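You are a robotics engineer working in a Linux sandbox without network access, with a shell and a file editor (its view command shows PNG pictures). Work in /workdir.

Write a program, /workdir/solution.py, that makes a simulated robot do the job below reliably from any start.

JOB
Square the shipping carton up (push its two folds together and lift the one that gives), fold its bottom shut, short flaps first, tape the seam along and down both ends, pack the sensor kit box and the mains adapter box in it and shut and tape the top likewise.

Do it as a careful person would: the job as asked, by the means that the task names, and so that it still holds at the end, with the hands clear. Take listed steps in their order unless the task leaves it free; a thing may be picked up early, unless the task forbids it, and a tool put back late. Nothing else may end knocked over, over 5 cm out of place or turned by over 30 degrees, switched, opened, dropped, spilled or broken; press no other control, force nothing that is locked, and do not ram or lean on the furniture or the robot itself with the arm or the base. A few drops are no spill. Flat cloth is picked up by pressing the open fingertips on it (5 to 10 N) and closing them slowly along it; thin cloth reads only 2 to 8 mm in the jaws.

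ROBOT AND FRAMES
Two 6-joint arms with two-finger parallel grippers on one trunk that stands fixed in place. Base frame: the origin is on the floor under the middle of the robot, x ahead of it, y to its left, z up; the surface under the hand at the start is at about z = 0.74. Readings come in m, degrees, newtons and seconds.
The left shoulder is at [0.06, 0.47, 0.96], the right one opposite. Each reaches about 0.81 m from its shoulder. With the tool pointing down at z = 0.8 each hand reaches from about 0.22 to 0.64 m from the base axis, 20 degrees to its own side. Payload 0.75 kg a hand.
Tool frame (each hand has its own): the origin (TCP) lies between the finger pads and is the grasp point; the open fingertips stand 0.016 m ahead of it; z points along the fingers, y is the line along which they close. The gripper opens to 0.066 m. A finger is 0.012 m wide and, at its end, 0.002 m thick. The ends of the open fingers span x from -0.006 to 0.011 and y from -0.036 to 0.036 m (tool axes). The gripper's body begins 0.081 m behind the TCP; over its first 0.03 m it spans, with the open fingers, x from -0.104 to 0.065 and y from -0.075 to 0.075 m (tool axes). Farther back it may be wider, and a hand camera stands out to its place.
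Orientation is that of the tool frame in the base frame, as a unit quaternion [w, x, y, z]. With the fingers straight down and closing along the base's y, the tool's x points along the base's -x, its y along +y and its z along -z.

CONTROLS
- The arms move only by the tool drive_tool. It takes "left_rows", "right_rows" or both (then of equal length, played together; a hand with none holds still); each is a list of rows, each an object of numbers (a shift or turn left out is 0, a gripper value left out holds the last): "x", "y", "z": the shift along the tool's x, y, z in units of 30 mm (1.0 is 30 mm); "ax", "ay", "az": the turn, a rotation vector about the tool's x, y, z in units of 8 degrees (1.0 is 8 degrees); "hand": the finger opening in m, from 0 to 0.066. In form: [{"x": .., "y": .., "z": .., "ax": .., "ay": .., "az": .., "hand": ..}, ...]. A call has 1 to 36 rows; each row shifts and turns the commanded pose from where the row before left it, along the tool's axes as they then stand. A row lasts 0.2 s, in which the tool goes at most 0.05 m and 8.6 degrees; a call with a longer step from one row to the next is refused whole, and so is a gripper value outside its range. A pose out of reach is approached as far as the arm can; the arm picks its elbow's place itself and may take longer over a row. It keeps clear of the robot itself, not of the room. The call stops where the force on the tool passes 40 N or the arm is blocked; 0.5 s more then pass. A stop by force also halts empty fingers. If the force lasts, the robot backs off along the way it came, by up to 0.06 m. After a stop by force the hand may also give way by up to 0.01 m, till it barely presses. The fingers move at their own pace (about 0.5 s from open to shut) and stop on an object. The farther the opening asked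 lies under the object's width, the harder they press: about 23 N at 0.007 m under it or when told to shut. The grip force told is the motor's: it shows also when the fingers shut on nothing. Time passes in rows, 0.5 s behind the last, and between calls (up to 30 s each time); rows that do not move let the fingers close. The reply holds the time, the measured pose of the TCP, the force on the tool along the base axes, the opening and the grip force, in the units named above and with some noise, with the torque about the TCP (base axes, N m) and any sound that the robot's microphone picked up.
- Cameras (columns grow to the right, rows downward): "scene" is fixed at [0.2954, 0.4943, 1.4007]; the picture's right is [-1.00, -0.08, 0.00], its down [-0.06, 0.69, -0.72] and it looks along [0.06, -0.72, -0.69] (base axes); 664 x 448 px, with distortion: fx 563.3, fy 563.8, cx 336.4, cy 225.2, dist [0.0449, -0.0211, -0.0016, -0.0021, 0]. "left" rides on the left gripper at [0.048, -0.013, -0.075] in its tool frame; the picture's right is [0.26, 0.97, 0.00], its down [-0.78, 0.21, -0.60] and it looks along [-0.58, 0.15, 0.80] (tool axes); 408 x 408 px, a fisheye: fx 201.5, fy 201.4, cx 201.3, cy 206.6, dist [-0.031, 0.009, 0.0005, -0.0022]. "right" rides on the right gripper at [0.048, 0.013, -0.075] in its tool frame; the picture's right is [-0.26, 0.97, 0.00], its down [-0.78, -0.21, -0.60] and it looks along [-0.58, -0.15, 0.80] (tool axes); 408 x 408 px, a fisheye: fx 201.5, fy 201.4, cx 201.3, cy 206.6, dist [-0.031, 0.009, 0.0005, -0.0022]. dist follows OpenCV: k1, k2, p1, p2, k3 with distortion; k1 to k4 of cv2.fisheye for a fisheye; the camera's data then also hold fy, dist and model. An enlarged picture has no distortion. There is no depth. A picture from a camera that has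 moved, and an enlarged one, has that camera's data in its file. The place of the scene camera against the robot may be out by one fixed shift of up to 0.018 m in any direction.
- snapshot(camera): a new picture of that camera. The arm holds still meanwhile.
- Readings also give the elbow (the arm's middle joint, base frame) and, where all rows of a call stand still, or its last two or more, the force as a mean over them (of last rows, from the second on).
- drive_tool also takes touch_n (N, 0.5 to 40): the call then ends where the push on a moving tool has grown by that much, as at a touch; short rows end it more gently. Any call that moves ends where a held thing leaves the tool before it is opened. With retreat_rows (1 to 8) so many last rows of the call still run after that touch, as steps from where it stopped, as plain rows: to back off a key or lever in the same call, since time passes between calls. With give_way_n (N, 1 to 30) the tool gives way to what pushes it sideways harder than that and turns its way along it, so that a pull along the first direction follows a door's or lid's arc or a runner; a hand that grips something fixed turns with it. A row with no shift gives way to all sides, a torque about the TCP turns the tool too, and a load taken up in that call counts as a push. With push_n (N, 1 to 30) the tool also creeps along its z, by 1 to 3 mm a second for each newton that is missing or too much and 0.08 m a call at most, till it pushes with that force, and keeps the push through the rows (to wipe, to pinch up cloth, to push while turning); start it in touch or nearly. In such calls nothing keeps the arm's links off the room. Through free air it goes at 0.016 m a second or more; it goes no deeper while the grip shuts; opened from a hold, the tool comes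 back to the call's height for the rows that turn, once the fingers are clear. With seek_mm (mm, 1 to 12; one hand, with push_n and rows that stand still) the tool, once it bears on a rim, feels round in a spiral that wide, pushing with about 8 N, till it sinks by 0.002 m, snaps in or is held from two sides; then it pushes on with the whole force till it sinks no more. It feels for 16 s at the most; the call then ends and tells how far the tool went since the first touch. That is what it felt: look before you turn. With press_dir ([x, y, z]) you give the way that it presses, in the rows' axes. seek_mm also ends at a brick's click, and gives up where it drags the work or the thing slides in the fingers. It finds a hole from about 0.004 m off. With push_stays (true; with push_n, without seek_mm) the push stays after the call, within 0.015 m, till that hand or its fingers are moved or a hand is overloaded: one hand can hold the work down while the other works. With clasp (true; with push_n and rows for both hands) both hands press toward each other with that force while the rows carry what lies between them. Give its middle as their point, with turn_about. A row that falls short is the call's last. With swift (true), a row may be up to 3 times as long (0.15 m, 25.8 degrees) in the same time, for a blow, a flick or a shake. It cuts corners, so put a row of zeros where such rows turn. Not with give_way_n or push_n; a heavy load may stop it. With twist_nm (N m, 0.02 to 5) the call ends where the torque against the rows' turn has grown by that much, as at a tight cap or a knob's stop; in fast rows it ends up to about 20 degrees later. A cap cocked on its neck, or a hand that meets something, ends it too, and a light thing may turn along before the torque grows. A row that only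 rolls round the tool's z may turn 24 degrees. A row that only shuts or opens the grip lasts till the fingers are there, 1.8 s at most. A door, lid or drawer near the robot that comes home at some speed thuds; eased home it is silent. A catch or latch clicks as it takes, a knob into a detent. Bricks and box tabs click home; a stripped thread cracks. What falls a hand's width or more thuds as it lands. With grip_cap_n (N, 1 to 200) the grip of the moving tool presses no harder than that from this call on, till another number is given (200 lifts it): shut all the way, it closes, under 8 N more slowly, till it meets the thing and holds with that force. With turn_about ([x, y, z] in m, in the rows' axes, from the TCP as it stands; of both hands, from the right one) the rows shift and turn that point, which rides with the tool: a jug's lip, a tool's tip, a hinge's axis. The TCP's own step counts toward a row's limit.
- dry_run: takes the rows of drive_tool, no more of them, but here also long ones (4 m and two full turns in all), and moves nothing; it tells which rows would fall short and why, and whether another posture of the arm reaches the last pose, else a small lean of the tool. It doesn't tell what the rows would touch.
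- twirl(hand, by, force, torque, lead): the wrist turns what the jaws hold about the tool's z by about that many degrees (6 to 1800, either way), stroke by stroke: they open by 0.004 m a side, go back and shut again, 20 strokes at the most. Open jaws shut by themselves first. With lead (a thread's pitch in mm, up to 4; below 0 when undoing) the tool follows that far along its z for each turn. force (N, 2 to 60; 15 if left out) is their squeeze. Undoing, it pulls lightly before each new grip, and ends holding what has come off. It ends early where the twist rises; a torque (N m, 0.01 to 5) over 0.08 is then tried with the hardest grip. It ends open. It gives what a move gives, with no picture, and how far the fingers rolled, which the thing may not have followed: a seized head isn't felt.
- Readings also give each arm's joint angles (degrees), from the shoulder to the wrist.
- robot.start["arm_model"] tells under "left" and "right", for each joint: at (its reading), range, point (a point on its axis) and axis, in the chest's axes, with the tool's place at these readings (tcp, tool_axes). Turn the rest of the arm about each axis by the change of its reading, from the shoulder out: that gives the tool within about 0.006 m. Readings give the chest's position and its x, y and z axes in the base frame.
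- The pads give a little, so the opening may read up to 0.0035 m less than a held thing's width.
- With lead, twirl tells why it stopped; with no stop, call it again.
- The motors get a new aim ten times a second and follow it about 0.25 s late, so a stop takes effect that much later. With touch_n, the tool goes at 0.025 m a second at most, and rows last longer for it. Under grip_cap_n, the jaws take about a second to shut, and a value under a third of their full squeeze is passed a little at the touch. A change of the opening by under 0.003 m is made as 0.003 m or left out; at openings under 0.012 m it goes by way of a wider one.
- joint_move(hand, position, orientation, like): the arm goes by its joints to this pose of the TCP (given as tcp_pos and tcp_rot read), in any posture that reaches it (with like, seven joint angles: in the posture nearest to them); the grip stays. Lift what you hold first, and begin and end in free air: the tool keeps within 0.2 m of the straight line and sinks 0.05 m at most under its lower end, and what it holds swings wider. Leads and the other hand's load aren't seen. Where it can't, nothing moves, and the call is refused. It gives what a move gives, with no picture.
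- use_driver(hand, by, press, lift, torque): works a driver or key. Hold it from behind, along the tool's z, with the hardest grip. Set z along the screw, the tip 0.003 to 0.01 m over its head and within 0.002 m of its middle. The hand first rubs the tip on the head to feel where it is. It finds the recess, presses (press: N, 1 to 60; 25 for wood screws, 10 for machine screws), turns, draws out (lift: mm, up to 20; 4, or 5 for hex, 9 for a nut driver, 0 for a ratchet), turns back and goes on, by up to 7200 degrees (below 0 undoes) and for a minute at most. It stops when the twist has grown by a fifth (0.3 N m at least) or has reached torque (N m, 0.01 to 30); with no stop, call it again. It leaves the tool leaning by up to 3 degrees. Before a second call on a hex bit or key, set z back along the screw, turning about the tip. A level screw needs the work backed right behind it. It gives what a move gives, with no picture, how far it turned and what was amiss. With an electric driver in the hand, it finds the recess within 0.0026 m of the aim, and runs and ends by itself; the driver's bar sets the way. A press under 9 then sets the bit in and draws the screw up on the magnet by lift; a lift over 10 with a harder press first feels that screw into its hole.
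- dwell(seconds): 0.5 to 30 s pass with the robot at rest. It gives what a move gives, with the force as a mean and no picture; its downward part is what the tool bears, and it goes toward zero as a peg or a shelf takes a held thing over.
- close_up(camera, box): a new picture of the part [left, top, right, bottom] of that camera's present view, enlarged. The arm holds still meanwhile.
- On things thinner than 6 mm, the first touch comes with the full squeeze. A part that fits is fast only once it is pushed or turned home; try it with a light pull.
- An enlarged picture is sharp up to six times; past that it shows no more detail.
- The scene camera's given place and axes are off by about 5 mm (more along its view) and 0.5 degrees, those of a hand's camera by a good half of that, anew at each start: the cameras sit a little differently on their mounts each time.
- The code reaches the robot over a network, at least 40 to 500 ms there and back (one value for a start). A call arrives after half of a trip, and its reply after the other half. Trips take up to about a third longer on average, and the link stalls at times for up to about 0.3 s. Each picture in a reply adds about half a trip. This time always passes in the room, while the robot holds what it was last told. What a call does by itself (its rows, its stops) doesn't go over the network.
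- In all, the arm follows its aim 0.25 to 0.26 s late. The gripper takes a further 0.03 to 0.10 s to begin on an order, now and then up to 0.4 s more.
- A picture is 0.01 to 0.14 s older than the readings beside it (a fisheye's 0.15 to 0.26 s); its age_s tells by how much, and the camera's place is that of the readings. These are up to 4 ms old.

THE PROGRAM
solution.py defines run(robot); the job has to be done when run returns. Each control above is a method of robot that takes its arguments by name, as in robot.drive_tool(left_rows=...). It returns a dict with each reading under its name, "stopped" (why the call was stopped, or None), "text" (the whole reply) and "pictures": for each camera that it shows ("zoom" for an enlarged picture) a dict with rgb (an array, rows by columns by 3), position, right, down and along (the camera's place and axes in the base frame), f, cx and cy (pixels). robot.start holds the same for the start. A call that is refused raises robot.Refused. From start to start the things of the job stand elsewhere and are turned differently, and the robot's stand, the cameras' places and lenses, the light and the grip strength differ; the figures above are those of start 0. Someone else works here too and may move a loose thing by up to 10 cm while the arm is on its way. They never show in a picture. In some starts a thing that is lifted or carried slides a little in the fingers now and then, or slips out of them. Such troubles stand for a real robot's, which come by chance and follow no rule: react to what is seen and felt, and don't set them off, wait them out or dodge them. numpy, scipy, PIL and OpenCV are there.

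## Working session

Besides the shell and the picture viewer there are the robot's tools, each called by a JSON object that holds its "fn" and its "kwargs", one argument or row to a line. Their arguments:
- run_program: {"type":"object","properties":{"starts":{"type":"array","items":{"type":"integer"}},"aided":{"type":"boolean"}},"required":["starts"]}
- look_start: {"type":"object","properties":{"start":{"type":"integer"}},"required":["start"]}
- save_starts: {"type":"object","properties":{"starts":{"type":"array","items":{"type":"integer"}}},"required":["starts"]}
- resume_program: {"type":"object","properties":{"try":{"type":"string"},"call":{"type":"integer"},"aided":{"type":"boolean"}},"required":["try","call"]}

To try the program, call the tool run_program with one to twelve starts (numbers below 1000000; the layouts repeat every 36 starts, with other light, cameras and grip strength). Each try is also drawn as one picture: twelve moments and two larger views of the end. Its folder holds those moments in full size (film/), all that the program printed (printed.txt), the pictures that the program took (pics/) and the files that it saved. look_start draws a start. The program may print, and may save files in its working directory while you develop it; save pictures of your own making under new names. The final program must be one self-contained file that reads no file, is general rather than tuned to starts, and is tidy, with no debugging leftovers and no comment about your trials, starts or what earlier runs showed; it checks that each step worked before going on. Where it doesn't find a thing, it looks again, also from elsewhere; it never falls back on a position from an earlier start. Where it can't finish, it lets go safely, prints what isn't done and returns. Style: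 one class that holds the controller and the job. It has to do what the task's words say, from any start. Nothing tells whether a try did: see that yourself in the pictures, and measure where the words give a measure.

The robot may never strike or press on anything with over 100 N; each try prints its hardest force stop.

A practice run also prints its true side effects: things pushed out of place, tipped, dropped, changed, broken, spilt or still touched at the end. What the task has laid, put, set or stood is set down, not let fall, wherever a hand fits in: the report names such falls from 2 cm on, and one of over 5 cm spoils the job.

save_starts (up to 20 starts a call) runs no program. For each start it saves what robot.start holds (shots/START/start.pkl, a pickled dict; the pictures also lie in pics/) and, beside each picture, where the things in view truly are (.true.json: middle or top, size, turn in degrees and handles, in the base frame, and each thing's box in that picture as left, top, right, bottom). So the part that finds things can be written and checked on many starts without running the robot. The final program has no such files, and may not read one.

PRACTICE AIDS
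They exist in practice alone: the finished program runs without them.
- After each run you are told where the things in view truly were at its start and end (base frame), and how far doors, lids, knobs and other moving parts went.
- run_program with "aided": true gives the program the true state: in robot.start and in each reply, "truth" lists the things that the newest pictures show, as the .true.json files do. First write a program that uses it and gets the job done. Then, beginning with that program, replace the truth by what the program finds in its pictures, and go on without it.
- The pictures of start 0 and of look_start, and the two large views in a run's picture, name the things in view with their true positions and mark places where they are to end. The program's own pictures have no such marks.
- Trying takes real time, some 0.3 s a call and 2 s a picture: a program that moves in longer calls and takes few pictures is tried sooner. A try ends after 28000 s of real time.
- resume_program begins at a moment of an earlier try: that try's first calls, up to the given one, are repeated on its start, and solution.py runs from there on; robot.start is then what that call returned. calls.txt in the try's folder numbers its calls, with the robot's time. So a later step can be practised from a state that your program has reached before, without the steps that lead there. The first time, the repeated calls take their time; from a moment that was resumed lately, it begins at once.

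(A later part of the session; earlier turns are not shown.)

```bash
cd /workdir; ls; wc -l src/*.py dev/*.py; cat go.sh; cat src/a_geom.py; cat src/c_arm.py
```

```text
data
dev
go.sh
hist
old
pics
runs
shots
solution.py
src
start0
tmp
   140 src/a_geom.py
   246 src/b_see.py
   296 src/c_arm.py
   181 src/d_sight.py
   385 src/e_job.py
   124 src/f_tape.py
    35 dev/aid.py
    14 dev/all.py
     2 dev/fake.py
    76 dev/harness.py
    16 dev/layouts.py
   236 dev/lib.py
    47 dev/offline.py
    26 dev/vis.py
  1824 total
#!/bin/bash
# go.sh SRC AFTER UPTO [verbose] [extra python]
cat > /workdir/solution.py <<F
exec(open('/workdir/dev/all.py').read())
def run(robot):
    d=D(robot); d.dev_init(${1:+'$1'}); d.verbose=tuple('$4'.split())
    $5
    d.do(${2:+'$2'}${2:+ }$( [ -z "$2" ] && echo None ),${3:+'$3'}$( [ -z "$3" ] && echo None ))
    $6
F
mkdir -p /workdir/hist; cat /workdir/src/*.py > /workdir/hist/$(date +%d%H%M%S).py
from itertools import product

import numpy as np
import cv2
from scipy.linalg import block_diag
from scipy.spatial.transform import Rotation

X, Y, Z = np.eye(3)
HANDS = ("left", "right")
SIDE = {"left": 1, "right": -1}

# The arm: link lengths (m), joint ranges (degrees) and the fingertips' lead over the TCP.
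ELBOW = np.array([0.0596, 0.0, 0.3])
FOREARM, HAND, TIP = 0.3, 0.1998, 0.016
JOINTS = [0, 1, 3, 4, 5, 6]
LOW = np.array([-175.0, -104, 2, -175, -105, -175]) + 2
HIGH = np.array([175.0, 70, 178, 175, 126, 175]) - 2
STIFFNESS = np.array([45.0, 230, 200, 60, 45, 10.5])
LAG = np.array([0.2, 0.55, 0.42, 0.1, 0.2, 0.3])
SAG = np.array([0.0, 0.35, 0.3, 0.3, 0.0, -0.3])
TABLE, DECK = 0.74, 0.833

# The carton's frame: x along the seam to the robot's left, y across it to the near side, origin amid the walls.
LONG, WIDE, LOW_HINGE, HIGH_HINGE, FLAP, SKIN = 0.107, 0.0765, 0.0465, 0.0505, 0.075, 0.002
FLAPS = {"left": X, "right": -X, "near": Y, "far": -Y}
MIDDLE_HEIGHT = {"lying": TABLE + WIDE + SKIN, "inverted": TABLE + HIGH_HINGE + FLAP, "upright": TABLE + HIGH_HINGE + SKIN}
KIT, ADAPTER, GUN, PACK = "sensor kit box", "mains adapter box", "tape gun", "flat carton"
BOXES = {ADAPTER: np.array([0.082, 0.05, 0.04]), KIT: np.array([0.11, 0.054, 0.04])}

# The tape gun's frame: origin amid its handle, x towards the roller, z along the roller's axle.
GUN_HEIGHT = TABLE + 0.029
GRASP, ROLL, ROLLER = np.array([(0.038, 0, -0.003), (0.1255, 0.027, 0), (0.23, -0.033, 0)])
GUN_BALLS = np.array([(-0.045, 0, 0, 0.022), (-0.005, 0, 0, 0.022), (*ROLL, 0.062),
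                      (0.19, -0.02, 0, 0.033), (0.226, -0.028, 0, 0.028)])


class Trouble(Exception):
    """A step that could not be done."""


def vec(*values):
    return np.array(values, float)


def unit(v):
    return np.asarray(v, float) / np.linalg.norm(v)


def wrap(degrees, period=360):
    return (degrees + period / 2) % period - period / 2


def turn(axis, degrees):
    """Rotation matrices about base axis 0, 1 or 2, for one angle or an array of them."""
    a = np.radians(degrees)
    R = np.zeros(np.shape(a) + (3, 3))
    i, j = (axis + 1) % 3, (axis + 2) % 3
    R[..., axis, axis] = 1
    R[..., i, i] = R[..., j, j] = np.cos(a)
    R[..., j, i] = np.sin(a)
    R[..., i, j] = -np.sin(a)
    return R


def rotvec(R):
    return Rotation.from_matrix(R).as_rotvec()


def rotation(v):
    return Rotation.from_rotvec(v).as_matrix()


def heading(degrees):
    return turn(2, degrees)[:, 0]


def bearing(v):
    return float(np.degrees(np.arctan2(v[1], v[0])))


def aim(yaw, pitch, roll=0):
    """Tool axes: pointing along `yaw`, `pitch` below the level; at roll 0 the camera bracket is on top."""
    return turn(2, yaw) @ turn(1, 90 + pitch) @ turn(2, roll)


def tips_at(point, R):
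    """The tool pose that puts the fingertips at a point."""
    return np.asarray(point, float) - TIP * R[:, 2], R


def blend(a, b, t):
    return a[0] + (b[0] - a[0]) * t, rotation(rotvec(b[1] @ a[1].T) * t) @ a[1]


def block(centre, size, R=np.eye(3)):
    """A cuboid to keep clear of."""
    return np.asarray(centre, float), np.asarray(size, float) / 2, R


def gap_to(solid, points):
    centre, half, R = solid
    d = np.abs((points - centre) @ R) - half
    return np.linalg.norm(np.maximum(d, 0), axis=-1) + np.minimum(d.max(axis=-1), 0)


def steps(a, b, shift, degrees, whole=True):
    """How many steps of at most this shift and turn lead from one pose to another."""
    angle = np.degrees(np.arccos(np.clip((np.sum(a[1] * b[1]) - 1) / 2, -1, 1)))
    count = max(np.linalg.norm(b[0] - a[0]) / shift, angle / degrees)
    return max(1, int(np.ceil(count))) if whole else count


def between(poses):
    """The poses with others filled in between them."""
    filled = [poses[0]]
    for a, b in zip(poses, poses[1:]):
        parts = steps(a, b, 0.04, 12)
        filled += [blend(a, b, (k + 1) / parts) for k in range(parts)]
    return filled


def flap_frame(name, angle):
    """In the carton's frame: the middle of an upper flap's hinge, and its axes along, away from and off the hinge."""
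    out, a = FLAPS[name], np.radians(angle)
    hinge = out * (LONG, WIDE, 0) + Z * (LOW_HINGE if out[0] else HIGH_HINGE)
    return hinge, np.column_stack([np.cross(Z, out), Z * np.cos(a) - out * np.sin(a), out * np.cos(a) + Z * np.sin(a)])


GUN_TOOL = aim(0, 51, 180)
SHORT_FOLD = (0, 25, 50, 75, 100, 122)
# How a box goes in: its middle along the seam and over the table, and how far the hand leans to the left.
SET_DOWN = {ADAPTER: [(-0.03, 0.22, 18), (-0.035, 0.08, 18), (-0.052, 0.045, 18)],
            KIT: [(-0.015, 0.22, 14), (0, 0.13, 5), (0.015, 0.08, 0), (0.015, 0.047, 0), (0, 0.044, 0), (0, 0.028, 0)]}
# The roller's way: its axle along the seam and up, the gun's lean ahead, and the push along the seam and up (N).
TAPE_ON = [(-0.16, 0.002, -20, 0, 0), (-0.135, 0.002, -20, 0, 0), (-0.1213, 0.002, -20, 2.5, 0), (-0.1213, 0.05, -20, 2.5, 3),
           (-0.1213, 0.07, -20, 0.5, 4), (-0.1, 0.072, -15, 3, 1), (-0.095, 0.0648, -10, 3, -5), (-0.07, 0.0648, 0, 3, -6),
           (-0.04, 0.0648, 15, 3, -6)]
TAPE_OFF = [(0.07, 0.0648, 28, 0.5, -5), (0.1, 0.0648, 38, 0.5, -4), (0.115, 0.061, 46, 0, -2), (0.1218, 0.048, 53, -1, -1),
            (0.1213, 0.044, 56, -4.5, -1), (0.1213, 0.008, 57, -4.5, 0), (0.1213, 0.008, 35, -4, 0), (0.1213, -0.025, 35, -4, -3),
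            (0.16, -0.02, 35, 0, 0), (0.18, 0.04, 40, 0, 0)]
class Arms:
    def __init__(self, robot):
        self.robot = robot
        self.state = robot.start
        self.shoulder = {h: vec(0.06, 0.47 * SIDE[h], 0.96) for h in HANDS}
        self.offset = {h: np.zeros(6) for h in HANDS}
        self.command = {h: self.reading(h)[1] for h in HANDS}
        self.in_step = {h: False for h in HANDS}
        self.target = {h: self.joints(h) for h in HANDS}
        self.bias = {h: np.zeros(6) for h in HANDS}
        self.trend = {h: np.zeros(6) for h in HANDS}
        self.push = {h: np.zeros(3) for h in HANDS}
        self.load = {h: np.zeros((0, 4)) for h in HANDS}
        self.working_point = {h: TIP * Z for h in HANDS}
        self.solids = {"deck": block((-0.13, 0, DECK - 0.2), (0.6, 1.6, 0.4))}
        self.random = np.random.default_rng(0)

    # ---- readings

    def call(self, name, **arguments):
        reply = getattr(self.robot, name)(**arguments)
        if "left_tcp_pos" in reply:
            self.state = reply
        return reply

    def reading(self, hand):
        """The joint angles and the tool's pose as the motors tell them."""
        w, x, y, z = self.state[hand + "_tcp_rot"]
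        pose = vec(*self.state[hand + "_tcp_pos"]), Rotation.from_quat([x, y, z, w]).as_matrix()
        return vec(*self.state[hand + "_joint angles"])[JOINTS], pose

    def corrected(self, hand, q, pose):
        """The tool's true pose at a reading, by the joint offsets that the calibration has found."""
        (p0, R0), (p1, R1) = self.forward(hand, q), self.forward(hand, q + self.offset[hand])
        return pose[0] + p1 - p0, R1 @ R0.T @ pose[1]

    def pose(self, hand):
        return self.corrected(hand, *self.reading(hand))

    def tips(self, hand):
        p, R = self.pose(hand)
        return p + TIP * R[:, 2]

    def joints(self, hand):
        return self.reading(hand)[0] + self.offset[hand]

    def opening(self, hand):
        return self.state[hand + "_grip_width"]

    def goal(self, hand):
        return self.forward(hand, self.target[hand])

    # ---- kinematics

    def links(self, hand, q):
        """Elbow, wrist, TCP, tool axes and joint axes for one set of joint angles or an array of them."""
        q = np.asarray(q, float)
        s = -SIDE[hand]
        R1 = turn(2, s * q[..., 0])
        R2 = R1 @ turn(1, q[..., 1])
        R3 = R2 @ turn(1, q[..., 2])
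        R4 = R3 @ turn(2, s * q[..., 3])
        R = R4 @ turn(1, q[..., 4]) @ turn(2, s * q[..., 5])
        elbow = self.shoulder[hand] + R2 @ ELBOW
        wrist = elbow + FOREARM * R3[..., 2]
        axes = [s * R1[..., 2], R1[..., 1], R1[..., 1], s * R3[..., 2], R4[..., 1], s * R[..., 2]]
        return elbow, wrist, wrist + HAND * R[..., 2], R, axes

    def forward(self, hand, q):
        return self.links(hand, q)[2:4]

    def levers(self, hand, q, point):
        """For each joint, its axis and how far it shifts a point of the tool per radian."""
        elbow, wrist, tcp, R, axes = self.links(hand, q)
        pivots = np.array([self.shoulder[hand]] * 2 + [elbow] + [wrist] * 3)
        return np.array(axes), np.cross(axes, tcp + R @ point - pivots)

    def yielding(self, hand, q, force):
        """How far the soft joints give (degrees) when the hand's working point presses with a force."""
        return np.degrees(self.levers(hand, q, self.working_point[hand])[1] @ force / STIFFNESS)

    def spare(self, hand, q):
        """How many degrees joint angles keep from the joints' limits and from a straight wrist."""
        q = q - self.offset[hand]
        return min((q - LOW).min(), (HIGH - q).min(), np.abs(q[..., 4]).min() - 8)

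    def inverse(self, hand, pose, bend):
        """Joint angles for a pose with the wrist bent to the side `bend` (+1 or -1); None if out of reach."""
        p, R = pose
        s = -SIDE[hand]
        w = p - HAND * R[:, 2] - self.shoulder[hand]
        upper, lean = np.linalg.norm(ELBOW), np.arctan2(ELBOW[0], ELBOW[2])
        c = (w @ w - upper ** 2 - FOREARM ** 2) / (2 * upper * FOREARM)
        if abs(c) > 0.975:
            return None
        e = np.arccos(c)
        q2 = np.arctan2(np.hypot(w[0], w[1]), w[2]) - np.arctan2(FOREARM * np.sin(e), upper + FOREARM * c) - lean
        M = (turn(2, bearing(w)) @ turn(1, np.degrees(q2 + e + lean))).T @ R
        q = np.degrees([s * np.arctan2(w[1], w[0]), q2, e + lean,
                        s * np.arctan2(bend * M[1, 2], bend * M[0, 2]),
                        bend * np.arccos(np.clip(M[2, 2], -1, 1)),
                        s * np.arctan2(bend * M[2, 1], -bend * M[2, 0])])
        return q if self.spare(hand, q) >= 0 else None

    def follow(self, hand, poses, bend):
        """Joint angles along a row of close poses; None if the wrist would jump or a pose is out of reach."""
        path = []
        for pose in poses:
            q = self.inverse(hand, pose, bend)
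            if q is None or (path and np.abs(q - path[-1]).max() > 60):
                return None
            path.append(q)

    # ---- keeping clear

    def spheres(self, hand, q, width=None):
        """Balls that cover the hand, its load and the arm: centres (..., n, 3) and radii."""
        y = (self.opening(hand) if width is None else width) / 2
        fingers = [(0, s * (y + out), z, r) for s in (-1, 1)
                   for out, z, r in ((0.001, 0.009, 0.007), (0.004, -0.008, 0.011), (0.008, -0.03, 0.017),
                                     (0.012, -0.058, 0.024))]
        body = [(0, -0.056, -0.092, 0.021), (0, 0.056, -0.092, 0.021), (0, 0, -0.1, 0.035),
                (0.047, -0.013 * SIDE[hand], -0.088, 0.02), (-0.08, 0, -0.1, 0.028), (-0.05, 0, -0.125, 0.028),
                (0, 0, -0.15, 0.035)]
        local = np.vstack([fingers, body, self.load[hand]])
        elbow, wrist, tcp, R, _ = self.links(hand, q)
        tool = tcp[..., None, :] + np.einsum("...ij,nj->...ni", R, local[:, :3])
        arm = [wrist + (elbow - wrist) * t for t in np.linspace(0, 1, 6)]
        arm += [elbow + (self.shoulder[hand] - elbow) * t for t in (0.25, 0.5, 0.75, 1)]
        return np.concatenate([tool, np.stack(arm, -2)], -2), np.r_[local[:, 3], [0.038] * 6, [0.05] * 4]

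    def clearance(self, hand, q, ignore=(), width=None, other=True):
        """The least distance of the arm at each set of joint angles from the known things and from the robot."""
        points, radii = self.spheres(hand, q, width)
        low = slice(8 * ("table" in ignore), -2)
        gaps = [(points[..., low, 2] - TABLE - radii[low]).min(-1)]
        gaps += [(gap_to(solid, points) - radii).min(-1) for name, solid in self.solids.items() if name not in ignore]
        pairs = [(points[..., 8:-10, :], radii[8:-10], points[..., -8:, :], radii[-8:] - 0.02)]
        if other:
            mate = HANDS[hand == "left"]
            pairs.append((points, radii, *self.spheres(mate, self.target[mate])))
        for a, ra, b, rb in pairs:
            apart = np.linalg.norm(a[..., :, None, :] - b[..., None, :, :], axis=-1) - ra[:, None] - rb
            gaps.append(apart.min((-1, -2)))
        return np.min(gaps, axis=0)

    def choose(self, options, ignore=(), width=None):
        """Of (hand, poses, merit) options, the one that its arm goes through most freely: hand, poses, bend, score."""
        best = None, None, None, 0
        for hand, way, merit in sorted(options, key=lambda option: -option[2]):
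            for bend in (1, -1) if 12 * merit > best[3] else ():
                path = self.follow(hand, between(way), bend)
                if path is not None:
                    gap = self.clearance(hand, path, ignore, width, other=False).min()
                    score = min(self.spare(hand, path) + 2, 1000 * gap, 12) * merit
                    if score > best[3]:
                        best = hand, way, bend, score
        return best

    def route(self, hand, end):
        """Corners in joint space from where the arm is to `end`, clear of everything known."""
        start = self.target[hand]
        weight = vec(1.0, 1.0, 0.8, 0.4, 0.5, 0.25)
        ends = self.clearance(hand, np.array([start, end]))

        def free(a, b):
            q = np.linspace(a, b, int(np.abs((b - a) * weight).max() / 1.5) + 2)
            need = 0.03
            for at, gap in zip((start, end), ends):
                need = np.minimum(need, gap - 0.002 + 0.001 * np.linalg.norm((q - at) * weight, axis=1))
            return np.all(self.clearance(hand, q) >= need)

        if free(start, end):
            return [start, end]
        trees = [[(start, None)], [(end, None)]]
        for attempt in range(1500):
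            mine, theirs = trees[attempt % 2], trees[1 - attempt % 2]
            base = mine[self.random.integers(len(mine))][0]
            q = base + self.random.normal(0, 12, 6) / weight + vec(0, -6, -3, 0, 0, 0)
            q = np.clip(q, np.maximum(LOW, vec(-40, -70, 20, -175, -105, -175)), HIGH)
            near = min(mine, key=lambda node: np.linalg.norm((node[0] - q) * weight))
            if not free(near[0], q):
                continue
            mine.append((q, near))
            near = min(theirs, key=lambda node: np.linalg.norm((node[0] - q) * weight))
            if free(q, near[0]):
                halves = []
                for node in (mine[-1], near)[::1 - 2 * (attempt % 2)]:
                    halves.append([])
                    while node:
                        halves[-1].append(node[0])
                        node = node[1]
                corners = halves[0][::-1] + halves[1]
                for _ in range(40):
                    i = self.random.integers(1, len(corners) - 1) if len(corners) > 2 else 0
                    for share in (1, 0.5, 0.2) if i else ():
                        q = corners[i] + share * ((corners[i - 1] + corners[i + 1]) / 2 - corners[i])
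                        if free(corners[i - 1], q) and free(q, corners[i + 1]):
                            corners[i:i + 1] = [] if share == 1 else [q]
                            break
                return corners
        raise Trouble(f"no clear way for the {hand} arm")

    # ---- moving

    def play(self, paths, grip=None, push=None, **options):
        """Run joint paths of equal length. `push` gives the force that a hand is to press with by the end."""
        count = len(next(iter(paths.values())))
        poses = {}
        for h, path in paths.items():
            forces = np.linspace(self.push[h], (push or {}).get(h, self.push[h]), count + 1)[1:]
            aims = []
            for q, force in zip(path, forces):
                self.trend[h] = np.clip(self.trend[h] + (q - self.target[h]) / 0.15, -1, 1)
                self.target[h], self.push[h] = q, force
                aims.append(q - self.offset[h] + self.bias[h] + LAG * self.trend[h] - SAG + self.yielding(h, q, force))
            poses[h] = [self.command[h]] + list(zip(*self.forward(h, np.clip(aims, LOW - 1.5, HIGH + 1.5))))
        rows = {h: [] for h in paths}
        for i in range(count):
            parts = max(steps(poses[h][i], poses[h][i + 1], 0.048, 8.4) for h in paths)
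            for h in paths:
                for k in range(parts):
                    (p0, R0), (p, R) = (blend(poses[h][i], poses[h][i + 1], t / parts) for t in (k, k + 1))
                    step = np.r_[R0.T @ (p - p0) / 0.03, np.degrees(rotvec(R0.T @ R)) / 8]
                    rows[h].append(dict(zip(("x", "y", "z", "ax", "ay", "az"), step.tolist())))
        for h in paths:
            self.command[h] = poses[h][-1]
            if grip and h in grip:
                rows[h][0]["hand"] = float(grip[h])
        for first in range(0, len(rows[h]), 36):
            reply = self.call("drive_tool", **{h + "_rows": rows[h][first:first + 36] for h in rows}, **options)
            if reply["stopped"]:
                for h in paths:
                    self.command[h], self.target[h] = self.reading(h)[1], self.joints(h)
                    self.bias[h], self.push[h], self.in_step[h] = np.zeros(6), np.zeros(3), False
                raise Trouble(f"the arm stopped: {reply['stopped']}")

    def go(self, pace=0.025, grip=None, push=None, **ways):
        """Move each named hand in straight lines through a pose or a list of poses, `pace` m a row."""
        ways = {h: [self.goal(h)] + ([way] if isinstance(way, tuple) else list(way)) for h, way in ways.items()}
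        poses = {h: [way[0]] for h, way in ways.items()}
        for i in range(max(map(len, ways.values())) - 1):
            legs = {h: (way[min(i, len(way) - 1)], way[min(i + 1, len(way) - 1)]) for h, way in ways.items()}
            parts = max(steps(*leg, pace, min(7, 400 * pace)) for leg in legs.values())
            for h, leg in legs.items():
                poses[h] += [blend(*leg, (k + 1) / parts) for k in range(parts)]
        paths = {h: self.follow(h, poses[h][1:], np.sign(self.target[h][4])) for h in ways}
        if any(path is None for path in paths.values()):
            raise Trouble("a move lies out of reach")
        self.play(paths, grip, push)

    def shift(self, pace=0.025, grip=None, **moves):
        """Move hands by vectors, ending any push."""
        self.go(pace, grip, {h: np.zeros(3) for h in moves},
                **{h: (self.goal(h)[0] + move, self.goal(h)[1]) for h, move in moves.items()})

    def approach(self, *choices, grip=None):
        """Take hands through free air to the first poses of their chosen ways, and give the ways by hand."""
        for hand, way, bend, _ in choices:
            if hand is None:
                raise Trouble("no hand can reach")
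            self.swing(hand, self.inverse(hand, way[0], bend), grip)
        self.settle(*(choice[0] for choice in choices))
        return {choice[0]: choice[1] for choice in choices}

    def swing(self, hand, end, grip=None):
        corners, path = self.route(hand, end), []
        for a, b in zip(corners, corners[1:]):
            fine = list(zip(*self.forward(hand, np.linspace(a, b, 21))))
            parts = max(20 * max(steps(p, q, 0.04, 7.5, whole=False) for p, q in zip(fine, fine[1:])),
                        np.abs(b - a).max() / 8)
            path += list(np.linspace(a, b, int(parts) + 2)[1:])
        self.bias[hand] = np.zeros(6)
        self.play({hand: path}, None if grip is None else {hand: grip}, {hand: np.zeros(3)})
        if not self.in_step[hand]:
            p, R = self.command[hand]
            x, y, z, w = Rotation.from_matrix(R).as_quat().tolist()
            self.call("joint_move", hand=hand, position=p.tolist(), orientation=[w, x, y, z],
                      like=list(self.state[hand + "_joint angles"]))
            self.in_step[hand] = True

    def settle(self, *hands, within=0.002):
        """Take out what the soft joints lag behind their aim, in free air."""
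        for _ in range(4):
            off = [h for h in hands if np.linalg.norm(self.pose(h)[0] - self.goal(h)[0]) > within]
            if not off:
                break
            for h in off:
                short = self.target[h] - self.joints(h)
                self.bias[h] = np.clip(self.bias[h] + 0.7 * short, -2, 2)
                self.trend[h] = np.clip(self.trend[h] + short / 0.2, -1, 1)
            self.play({h: [self.target[h]] * 2 for h in off})

    def grip(self, **widths):
        self.call("drive_tool", **{h + "_rows": [{"hand": float(w)}] for h, w in widths.items()})
```

```bash
cd /workdir; cat src/e_job.py
```

```text
class Job(Sight):
    def __init__(self, robot):
        super().__init__(robot)
        self.stance, self.flaps, self.shear = "flat", dict.fromkeys(FLAPS, 0.0), 0.0

    def station(self):
        return float(np.clip(0.39, self.edge + 0.11, self.edge + 0.21))

    # ---- the two boxes

    def grips_on(self, name):
        centre, yaw = self.things[name]
        tools = [(aim(yaw + back, pitch, roll), 1 + pitch / 45) for back in (0, 180) for pitch in (90, 76, 62, 48)
                 for roll in (0, 180)]
        return [(h, [(centre + Z * up - R[:, 2] * off, R) for up, off in ((0.012, 0.08), (0.012, 0), (0.07, 0))], merit)
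                for h in HANDS for R, merit in tools]

    def pick(self, name, grips):
        """Lift a box by the best of the grips that `grips(name)` offers; gives the hand and the box's pose in it."""
        for _ in range(4):
            choice = self.choose(grips(name), [name], 0.066)
            hand, way = choice[:2]
            before, yaw = self.things[name]
            self.approach(choice, grip=0.066)
            if self.recheck(name, [self.look(hand)]) < 0.02:
                break
        else:
            raise Trouble(f"the {name} doesn't stay put")
        self.note("pick " + name)
        centre, now = self.things[name]
        swing = turn(2, wrap(now - yaw, 180))
        way = [(centre + swing @ (p - before), swing @ R) for p, R in way]
        self.go(0.015, **{hand: blend(way[0], way[1], 0.6)})
        self.settle(hand)
        self.go(0.01, **{hand: way[1]})
        self.grip(**{hand: 0.03})
        p, R = self.pose(hand)
        if abs(self.opening(hand) - BOXES[name][1]) > 0.005:
            self.grip(**{hand: 0.066})
            self.go(0.015, **{hand: way[0]})
            raise Trouble(f"the grip on the {name} missed")
        offset, axes = R.T @ (centre - p) * (1, 0, 1), way[1][1].T @ turn(2, now)
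        self.load[hand] = np.array([(*(offset + axes[:, 0] * a), 0.032) for a in (-0.03, 0, 0.03)])
        del self.solids[name]
        self.go(0.012, **{hand: way[2]})
        return hand, offset, axes

    def release(self, hand, width=0.066):
        self.grip(**{hand: width})
        self.load[hand], self.working_point[hand] = np.zeros((0, 4)), TIP * Z

    def draw_nearer(self, name):
        """Draw a box that can't be gripped where it lies into the open, with a fingertip on its lid."""
        centre, yaw = self.things[name]
        pull = 0.08 * unit(vec(self.station(), 0.05, centre[2]) - centre)
        options = []
        for h in HANDS:
            point = centre + Z * 0.02 + heading(yaw) * 0.015 * np.sign(heading(yaw) @ pull)
            for swing, pitch, roll in product((0, -25, 25), (47, 55, 70), (90, -90)):
                R = aim(bearing(point - self.shoulder[h]) + swing, pitch, roll)
                moves = (Z * 0.04, 0 * Z, pull, pull + Z * 0.05)
                options.append((h, [tips_at(point + move, R) for move in moves], 1))
        (hand, way), = self.approach(self.choose(options, [name], 0), grip=0).items()
        self.go(0.008, push={hand: -5 * Z}, **{hand: way[1]})
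        self.go(0.008, **{hand: way[2]})
        self.go(0.012, push={hand: np.zeros(3)}, **{hand: way[3]})
        self.note_place(name, (*(centre + pull)[:2], yaw))
        self.shift(0.02, {hand: 0.066}, **{hand: -0.06 * way[3][1][:, 2]})
        self.find(name, [self.look(hand)])

    def park(self, name):
        """Set a box aside on the robot's deck, which clears the table and brings it within the left hand's reach."""
        for _ in range(3):
            if self.choose(self.grips_on(name), [name], 0.066)[3] > 3:
                break
            self.draw_nearer(name)
        hand, offset, axes = self.pick(name, self.grips_on)
        spot = vec(0.10, 0.08, DECK + 0.02) if name == ADAPTER else vec(0.09, -0.02, DECK + 0.02)
        options = [(hand, [(spot + Z * up - R @ offset, R) for up in (0.06, 0.003, 0.07)], 1)
                   for yaw in range(0, 360, 30) for R in [turn(2, yaw) @ axes.T]]
        load, self.load[hand] = self.load[hand], np.zeros((0, 4))
        choice = self.choose(options)
        self.load[hand] = load
        way = self.approach(choice)[hand]
        self.go(0.008, **{hand: way[1]})
        self.release(hand)
        self.go(0.015, **{hand: way[2]})
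        self.note_place(name, (*spot[:2], bearing(way[0][1] @ axes[:, 0])), DECK)
        self.stand_by(hand)

    # ---- opening the carton

    def see_pack(self):
        centre = self.things[PACK][0]
        attitudes = [(yaw, pitch) for pitch in (70, 58) for yaw in (55, 30, 80)]
        return self.recheck(PACK, [self.watch("right", centre, attitudes, 0.24)])

    def line_up_pack(self):
        """Slide the flat carton to the middle of the table, its folds to the left and right, under two fingertips."""
        gun, yaw = self.things[GUN]
        goal = vec(self.station(), max(-0.09, (gun + turn(2, yaw) @ ROLL)[1] + 0.3), TABLE + 0.007)
        for _ in range(7):
            self.see_pack()
            self.note("pack")
            centre, yaw = self.things[PACK]
            move, swing = goal - centre, np.clip(wrap(-90 - yaw), -40, 40)
            if np.linalg.norm(move) < 0.025 and abs(swing) < 5:
                return
            choices = []
            for h in HANDS:
                options = []
                for turned, pitch, roll in product((0, 25, -25, 50), (75, 62, 50), (90, -90)):
                    out = heading(SIDE[h] * (90 + turned) - swing / 2)
                    arm = out * min((0.14, 0.085) / (abs(out @ turn(2, yaw))[:2] + 1e-6)) + Z * 0.001
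                    points = [centre + arm + Z * 0.045, centre + arm]
                    points += [goal + turn(2, swing * share) @ arm for share in (0, 0.5, 1)]
                    R = aim(bearing(goal + arm - self.shoulder[h]), pitch, roll)
                    if points[1][0] > self.edge + 0.02:
                        options.append((h, [tips_at(p, R) for p in points + [points[-1] + Z * 0.05]], 1 - abs(turned) / 100))
                choices.append(self.choose(options, [PACK, "table"], 0))
            ways = self.approach(*choices, grip=0)
            self.go(0.008, push={h: -5 * Z for h in HANDS}, **{h: ways[h][1] for h in HANDS})
            self.go(0.01, **{h: ways[h][2:-1] for h in HANDS})
            self.go(0.012, push={h: np.zeros(3) for h in HANDS}, **{h: ways[h][-1] for h in HANDS})
            self.note_place(PACK, (*goal[:2], yaw + swing))
            self.stand_by("left")
        raise Trouble("the flat carton doesn't slide into place")

    def square_up(self):
        """Push the folds together and lift the right one, which gives, until the walls stand past the square."""
        centre, yaw = self.things[PACK]
        u = heading(yaw)
        base = vec(*centre[:2], TABLE)
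        stops = [(-0.197, 0.06), (-0.197, 0.001), (-0.184, 0.001), (-0.21, 0.012), (-0.29, 0.06)]
        options = [("left", [tips_at(base + u * along + Z * up, aim(yaw, pitch, roll)) for along, up in stops], merit)
                   for pitch, merit in ((52, 1), (60, 0.9)) for roll in (90, -90)]
        arc = [(0, 11), (12, 11), (25, 10), (40, 8), (55, 6), (72, 5), (90, 5), (108, 5), (124, 5), (105, 4), (85, 4), (68, 2)]
        spokes = [u * np.cos(a) + Z * np.sin(a) for a in np.radians([angle for angle, _ in arc])]
        hinge = base + u * 0.03 + Z * 0.004
        points = [hinge + u * 0.17 + Z * 0.07, hinge + u * 0.17] + [hinge + spoke * 0.152 for spoke in spokes]
        points.append(hinge + u * 0.12 + Z * 0.17)
        pitches = np.interp([0, 0] + [angle for angle, _ in arc] + [0], (60, 110), (80, 88))
        lift = [tips_at(p, aim(yaw + 180, pitch)) for p, pitch in zip(points, pitches)]
        self.approach(self.choose([("right", lift, 1)], [PACK, "table"], 0.03), grip=0.03)
        stop = self.approach(self.choose(options, [PACK, "table"], 0), grip=0)["left"]
        self.go(0.01, push={"left": -3 * Z}, left=stop[1], right=lift[1])
        self.settle("right", within=0.001)
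        for k, (spoke, (angle, force)) in enumerate(zip(spokes, arc)):
            if k < 6:
                self.go(0.007, push={"left": force * (spoke @ u) * u - 3 * Z, "right": -force * spoke}, left=stop[2], right=lift[k + 2])
            else:
                self.go(0.012, push={"right": -force * spoke}, right=lift[k + 2])
            if k == 5:
                self.go(0.015, push={"left": np.zeros(3)}, left=stop[3:])
            self.note(f"pop {angle}")
        self.go(0.012, push={"right": np.zeros(3)}, right=lift[-1])
        del self.solids[PACK]
        self.place_carton("lying", *(centre - u * 0.075)[:2], yaw + 180, 28)
        self.see_carton(0.012, 12)

    # ---- the opened carton

    def spot(self, along=0.0, across=0.0, up=0.0):
        """A point of the carton: along its seam to the left, across it to the near side, and up from its middle."""
        return self.carton[0] + self.carton[1] @ vec(along, across, up)

    def place_carton(self, stance, x, y, yaw, shear=0.0, **flaps):
        self.stance, self.place, self.shear = stance, vec(x, y, yaw), shear
        self.flaps.update(flaps)
        self.carton = centre, C = carton_frame(stance, x, y, yaw, shear if stance == "lying" else 0)
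        if stance == "lying":
            self.solids["carton"] = block(centre, (2 * (LONG + abs(C[:, 1] @ C[:, 0]) * WIDE), 0.25, 2 * (centre[2] - TABLE)), turn(2, yaw))
            return
        top = centre[2] + HIGH_HINGE
        self.solids["carton"] = block((x, y, (top + TABLE) / 2), (2 * (LONG + SKIN), 2 * (WIDE + SKIN), top - TABLE), C)
        for name, angle in self.flaps.items():
            hinge, axes = flap_frame(name, angle)
            size = (2 * abs(axes[:, 0] @ (LONG, WIDE, 0)), FLAP, 2 * SKIN)
            self.solids[name] = block(centre + C @ (hinge + axes[:, 1] * FLAP / 2), size, C @ axes)

    def carton_views(self):
        point = vec(*self.carton[0][:2], max(self.carton[0][2], 0.83))
        return [self.watch(h, point, [(-SIDE[h] * yaw, pitch) for pitch in (50, 60, 42) for yaw in (55, 40, 70)], 0.27)
                for h in HANDS]

    def see_carton(self, spread=0.008, shear=3, flaps=8, views=None):
        """Fit the carton's place and flaps to what the hands see, searching around if it isn't where it was."""
        views = views or self.carton_views()
        shape = carton_shape(self.stance)
        guess = np.r_[self.place, self.shear, list(self.flaps.values())]
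        spreads = np.r_[spread, spread, 400 * spread, shear, [flaps] * 4]
        values, quality = self.locate(views, shape, guess, spreads)
        self.place_carton(self.stance, *values[:4], **dict(zip(FLAPS, values[4:])))
        self.seen(values, quality, guess)

    def clasp_ways(self, end, rolls, tool_roll, contact, pitches, gaps=(0.035, 0.035)):
        """Both hands' poses for clasping the short walls and rolling the carton over about its seam to a new place."""
        first, last = self.place[2], end[2]
        start = vec(*self.place[:2], MIDDLE_HEIGHT[self.stance])
        finish = vec(*end[:2], MIDDLE_HEIGHT["inverted" if self.stance == "lying" else "upright"] + 0.003)
        a, b = (centre + turn(2, yaw) @ turn(0, roll) @ contact for centre, yaw, roll in zip((start, finish), (first, last), rolls))
        middle = vec(*(a + b)[:2] / 2, 0.915)
        stages = [(a + Z * 0.03, first, 0, gaps), (a, first, 0, gaps), (a, first, 0, (0, 0)), (a + Z * 0.04, first, 0, (0, 0))]
        stages += [(middle, (first + last) / 2, share, (0, 0)) for share in np.linspace(0, 1, 7)]
        stages += [(b + Z * 0.03, last, 1, (0, 0)), (b, last, 1, (0, 0)), (b, last, 1, (0.035, 0.035)), (b + Z * 0.05, last, 1, (0.05, 0.05))]
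        ways = {h: [] for h in HANDS}
        for point, yaw, share, offs in stages:
            C = turn(2, yaw) @ turn(0, rolls[0] + (rolls[1] - rolls[0]) * share)
            pitch = pitches[0] + (pitches[1] - pitches[0]) * (1 - np.cos(np.pi * share)) / 2
            for h, off in zip(HANDS, offs):
                tool = C @ aim(90 + 90 * SIDE[h], pitch, tool_roll)
                ways[h].append(tips_at(point + C[:, 0] * SIDE[h] * (LONG + SKIN + off), tool))
        return ways

    def clasp(self, choices, width, force):
        """Go through both hands' ways, pressing the fingertips on the short walls from the third pose on."""
        ways = self.approach(*choices, grip=width)
        count = len(ways["left"])
        for k in range(1, count):
            along = unit(ways["left"][k][0] - ways["right"][k][0]) * force * (2 <= k < count - 2)
            self.go(0.008 if k in (2, count - 3) else 0.016, push={h: -SIDE[h] * along for h in HANDS},
                    **{h: ways[h][k] for h in HANDS})
            if k in (2, 3, count - 4, count - 3): self.note(f"clasp {k}")

    def on_carton(self, hand, ways, width, merits=None):
        options = [(hand, way, merit) for way, merit in zip(ways, merits or [1] * len(ways))]
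        return self.choose(options, ["carton", *FLAPS], width)

    def stand_up(self):
        """Clasp the lying carton square and stand it on its top flaps."""
        lean = WIDE * np.sin(np.radians(self.shear))
        self.place[:2] += heading(self.place[2])[:2] * lean
        end = (self.station(), 0.0, 90)
        ways = self.clasp_ways(end, (-90, 0), 0, vec(0, -0.014, 0), (0, 0), (0.02, 0.025 + 2 * lean))
        self.clasp([self.on_carton(h, [ways[h]], 0.05) for h in HANDS], 0.05, 8)
        self.place_carton("inverted", *end)
        self.see_carton(0.012, 8)

    def turn_over(self):
        end = (self.station(), 0.0, 90)
        options = [self.clasp_ways(end, (0, roll), tool_roll, vec(0, 0, -0.018), (8, -8))
                   for roll in (180, -180) for tool_roll in (180, 0)]
        choices = max(([self.on_carton(h, [ways[h]], 0.05) for h in HANDS] for ways in options),
                      key=lambda pair: min(choice[3] for choice in pair))
        self.clasp(choices, 0.05, 6)
        self.place_carton("upright", *end, **dict.fromkeys(FLAPS, 0.0))
        self.see_carton(0.012)

    def carry_choices(self, start, end, lift):
        stages = [(0, 0.03, 0.04), (0, 0, 0.03), (0, 0, 0)] + [(share, lift, 0) for share in np.linspace(0, 1, 4)]
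        stages += [(1, 0.001, 0), (1, 0.001, 0.03), (1, 0.04, 0.05)]
        frames = [(*carton_frame(self.stance, *(start + (end - start) * share)), up, off) for share, up, off in stages]
        return [self.on_carton(h, [[tips_at(p + C @ (SIDE[h] * (LONG + SKIN + off), 0, 0.015 + up), C @ aim(90 + 90 * SIDE[h], pitch, roll))
                                    for p, C, up, off in frames] for pitch in (15, 25, 35, 45) for roll in (90, -90)], 0)
                for h in HANDS]

    def carry(self, end, within=0.012):
        """Move the carton between two fingertips to a place (x, y, yaw); once it is packed, it slides."""
        for _ in range(3):
            if np.linalg.norm((self.place - end) * (1, 1, 0.003)) < within:
                return
            self.clasp(self.carry_choices(self.place, vec(*end), 0.015 * (self.stance == "inverted")), 0, 4.5)
            self.place_carton(self.stance, *end)
            self.see_carton()

    # ---- flaps

    def on_flap(self, name, angle, radius, off=0.0):
        """A point off the outer face of an upper flap that is folded in by `angle`, and the way to push it in."""
        hinge, axes = flap_frame(name, angle)
        return self.spot(*(hinge + axes @ (0, radius, SKIN + off))), -self.carton[1] @ axes[:, 2]

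    def crease_choice(self, hand):
        """A way to fold a short flap right down with one finger and pinch it against its wall, so that it stays."""
        t, w = self.carton[1].T[:2]
        out = t * SIDE[hand]
        stages = [(self.flaps[hand], 0.035, 22)] + [(a, 0.002, lean) for a, lean in zip(SHORT_FOLD, (22, 20, 16, 12, 8, 8))]
        ways = []
        for pitch in (72, 64):
            way = []
            for angle, off, lean in stages:
                R = rotation(np.cross(Z, out) * np.radians(lean)) @ aim(bearing(-w), pitch)
                finger = R[:, 1] * np.sign(R[:, 1] @ out) * 0.034
                way.append(tips_at(self.on_flap(hand, angle, 0.045, off)[0] - w * 0.035 + finger, R))
            pinch = tips_at(self.spot(SIDE[hand] * (LONG - 0.002), -0.035, LOW_HINGE - 0.024), R)
            ways.append(way + [pinch, (pinch[0] + Z * 0.07 + out * 0.015, R), (pinch[0] + Z * 0.13 + out * 0.06, R)])
        return self.on_carton(hand, ways, 0.066, [1, 0.8])

    def flap_choice(self, hand, name, stages, shift, radius=0.056):
        """A way for closed fingertips, coming from their own side, through (angle, distance off) stages at a flap."""
        t = self.carton[1][:, 0]
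        points = [self.on_flap(name, angle, radius, off)[0] + shift for angle, off in stages]
        attitudes = list(product((0, 15, -15), (52, 44, 62))) if name in ("near", "far") else list(product((0, 12, -12), (42, 34)))
        rolls = (0,) if name in ("near", "far") else (90, -90)
        ways = [[tips_at(p, aim(bearing(-SIDE[hand] * t) + swing, pitch, roll)) for p in points]
                for swing, pitch in attitudes for roll in rolls]
        return self.on_carton(hand, ways, 0, [0.97 ** k for k in range(len(ways))])

    def fold(self, ways, names, angles, force=3.0):
        """Go on through the hands' ways, each hand pushing its flap in through its row of angles."""
        for k in range(len(next(iter(angles.values())))):
            self.go(0.01, push={h: force * self.on_flap(names[h], min(angles[h][k], 90), 0)[1] for h in names},
                    **{h: ways[h][k + 1] for h in names})

    def fold_short_flaps(self, packed):
        """Fold the short flaps in. Over the boxes the right one can't be creased, so its hand goes on holding it."""
        w = self.carton[1][:, 1]
        creasing = HANDS[:1] if packed else HANDS
        angles = {h: SHORT_FOLD if h in creasing else (0, 25, 50, 75, 90, 98) for h in HANDS}
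        ways = {}
        for h in HANDS:
            stages = [(self.flaps[h], 0.035)] + [(a, 0.001) for a in angles[h]]
            choice = self.crease_choice(h) if h in creasing else self.flap_choice(h, h, stages, -0.035 * w, 0.042)
            ways.update(self.approach(choice, grip=0.066 * (h in creasing)))
        self.fold(ways, {h: h for h in HANDS}, angles, 4)
        self.note("short down")
        self.go(0.01, {h: 0.02 for h in creasing}, {h: np.zeros(3) for h in creasing}, **{h: ways[h][-3] for h in creasing})
        self.grip(**{h: 0.004 for h in creasing})
        self.note("pinched")
        self.grip(**{h: 0.066 for h in creasing})
        self.go(0.02, **{h: ways[h][-2:] for h in creasing})
        self.place_carton(self.stance, *self.place, left=100, right=100)

    def long_flap_choice(self, hand):
        name = "near" if hand == "left" else "far"
        angles = np.linspace(min(self.flaps[name], 20), 93, 7)
        stages = [(angles[0], 0.03)] + [(a, 0.003) for a in angles] + [(65, 0.004), (40, 0.015), (25, 0.05)]
        return name, angles, self.flap_choice(hand, name, stages, self.carton[1][:, 0] * SIDE[hand] * 0.014)

    def fold_long_flaps(self, packed):
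        """Fold the long flaps down. They spring back halfway, where they still keep the short ones in."""
        ways = {}
        for hands in (["left"], ["right"]) if packed else (HANDS,):
            if hands == ["right"]:
                self.shift(0.015, right=0.03 * Z - 0.07 * self.carton[1][:, 0])
            names, angles, choices = zip(*map(self.long_flap_choice, hands))
            ways.update(self.approach(*choices, grip=0))
            self.fold(ways, dict(zip(hands, names)), dict(zip(hands, angles)))
            self.place_carton(self.stance, *self.place, **dict.fromkeys(names, 90))
            self.note("long down")
        self.go(0.012, push={h: np.zeros(3) for h in HANDS}, **{h: ways[h][-3:] for h in HANDS})
        self.place_carton(self.stance, *self.place, near=48, far=48)
        self.see_carton()

    def splay_long_flaps(self):
        """Bend the long flaps outwards, so that a hand fits into the carton."""
        names, angles = {"left": "near", "right": "far"}, (0, -25, -50, -72)
        stages = [(0, -0.03)] + [(a, -0.007) for a in angles] + [(-25, -0.03)]
        choices = []
        for h in HANDS:
            hand, way, bend, score = self.flap_choice(h, names[h], stages, self.carton[1][:, 0] * SIDE[h] * 0.012)
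            if hand is None:
                raise Trouble("the flaps are out of reach")
            choices.append((hand, [(way[0][0] + Z * 0.05, way[0][1])] + way, bend, score))
        ways = {h: way[1:] for h, way in self.approach(*choices, grip=0).items()}
        self.go(0.012, **{h: ways[h][0] for h in HANDS})
        self.fold(ways, names, {h: angles for h in HANDS}, -2.5)
        self.go(0.012, push={h: np.zeros(3) for h in HANDS}, **{h: ways[h][-1] for h in HANDS})
        self.shift(0.02, **{h: Z * 0.06 + SIDE[h] * 0.02 * self.carton[1][:, 0] for h in HANDS})
        self.place_carton(self.stance, *self.place, near=-26, far=-26)
        self.see_carton()

    # ---- packing

    def deck_grips(self, name):
        centre, yaw = self.things[name]
        return [("left", [(centre + Z * up, aim(yaw + back, 83)) for up in (0.09, 0.021, 0.08)], 1) for back in (0, 180)]

    def pack(self, name):
        """Take a box from the deck and set it down in the carton, across the seam."""
        _, offset, _ = self.pick(name, self.deck_grips)
        w = self.carton[1][:, 1]
        way = []
        for along, height, lean in SET_DOWN[name]:
            R = rotation(w * np.radians(lean)) @ aim(bearing(-w), 83)
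            way.append((vec(*self.spot(along)[:2], TABLE + height) - R @ offset, R))
        load, self.load["left"] = self.load["left"], np.zeros((0, 4))
        choice = self.on_carton("left", [way], 0.066)
        self.load["left"] = load
        self.approach(choice)
        for pose in way[1:]:
            self.go(0.008, left=pose)
            self.note("lower " + name)
        self.release("left")
        self.go(0.01, left=way[-2::-1])
```

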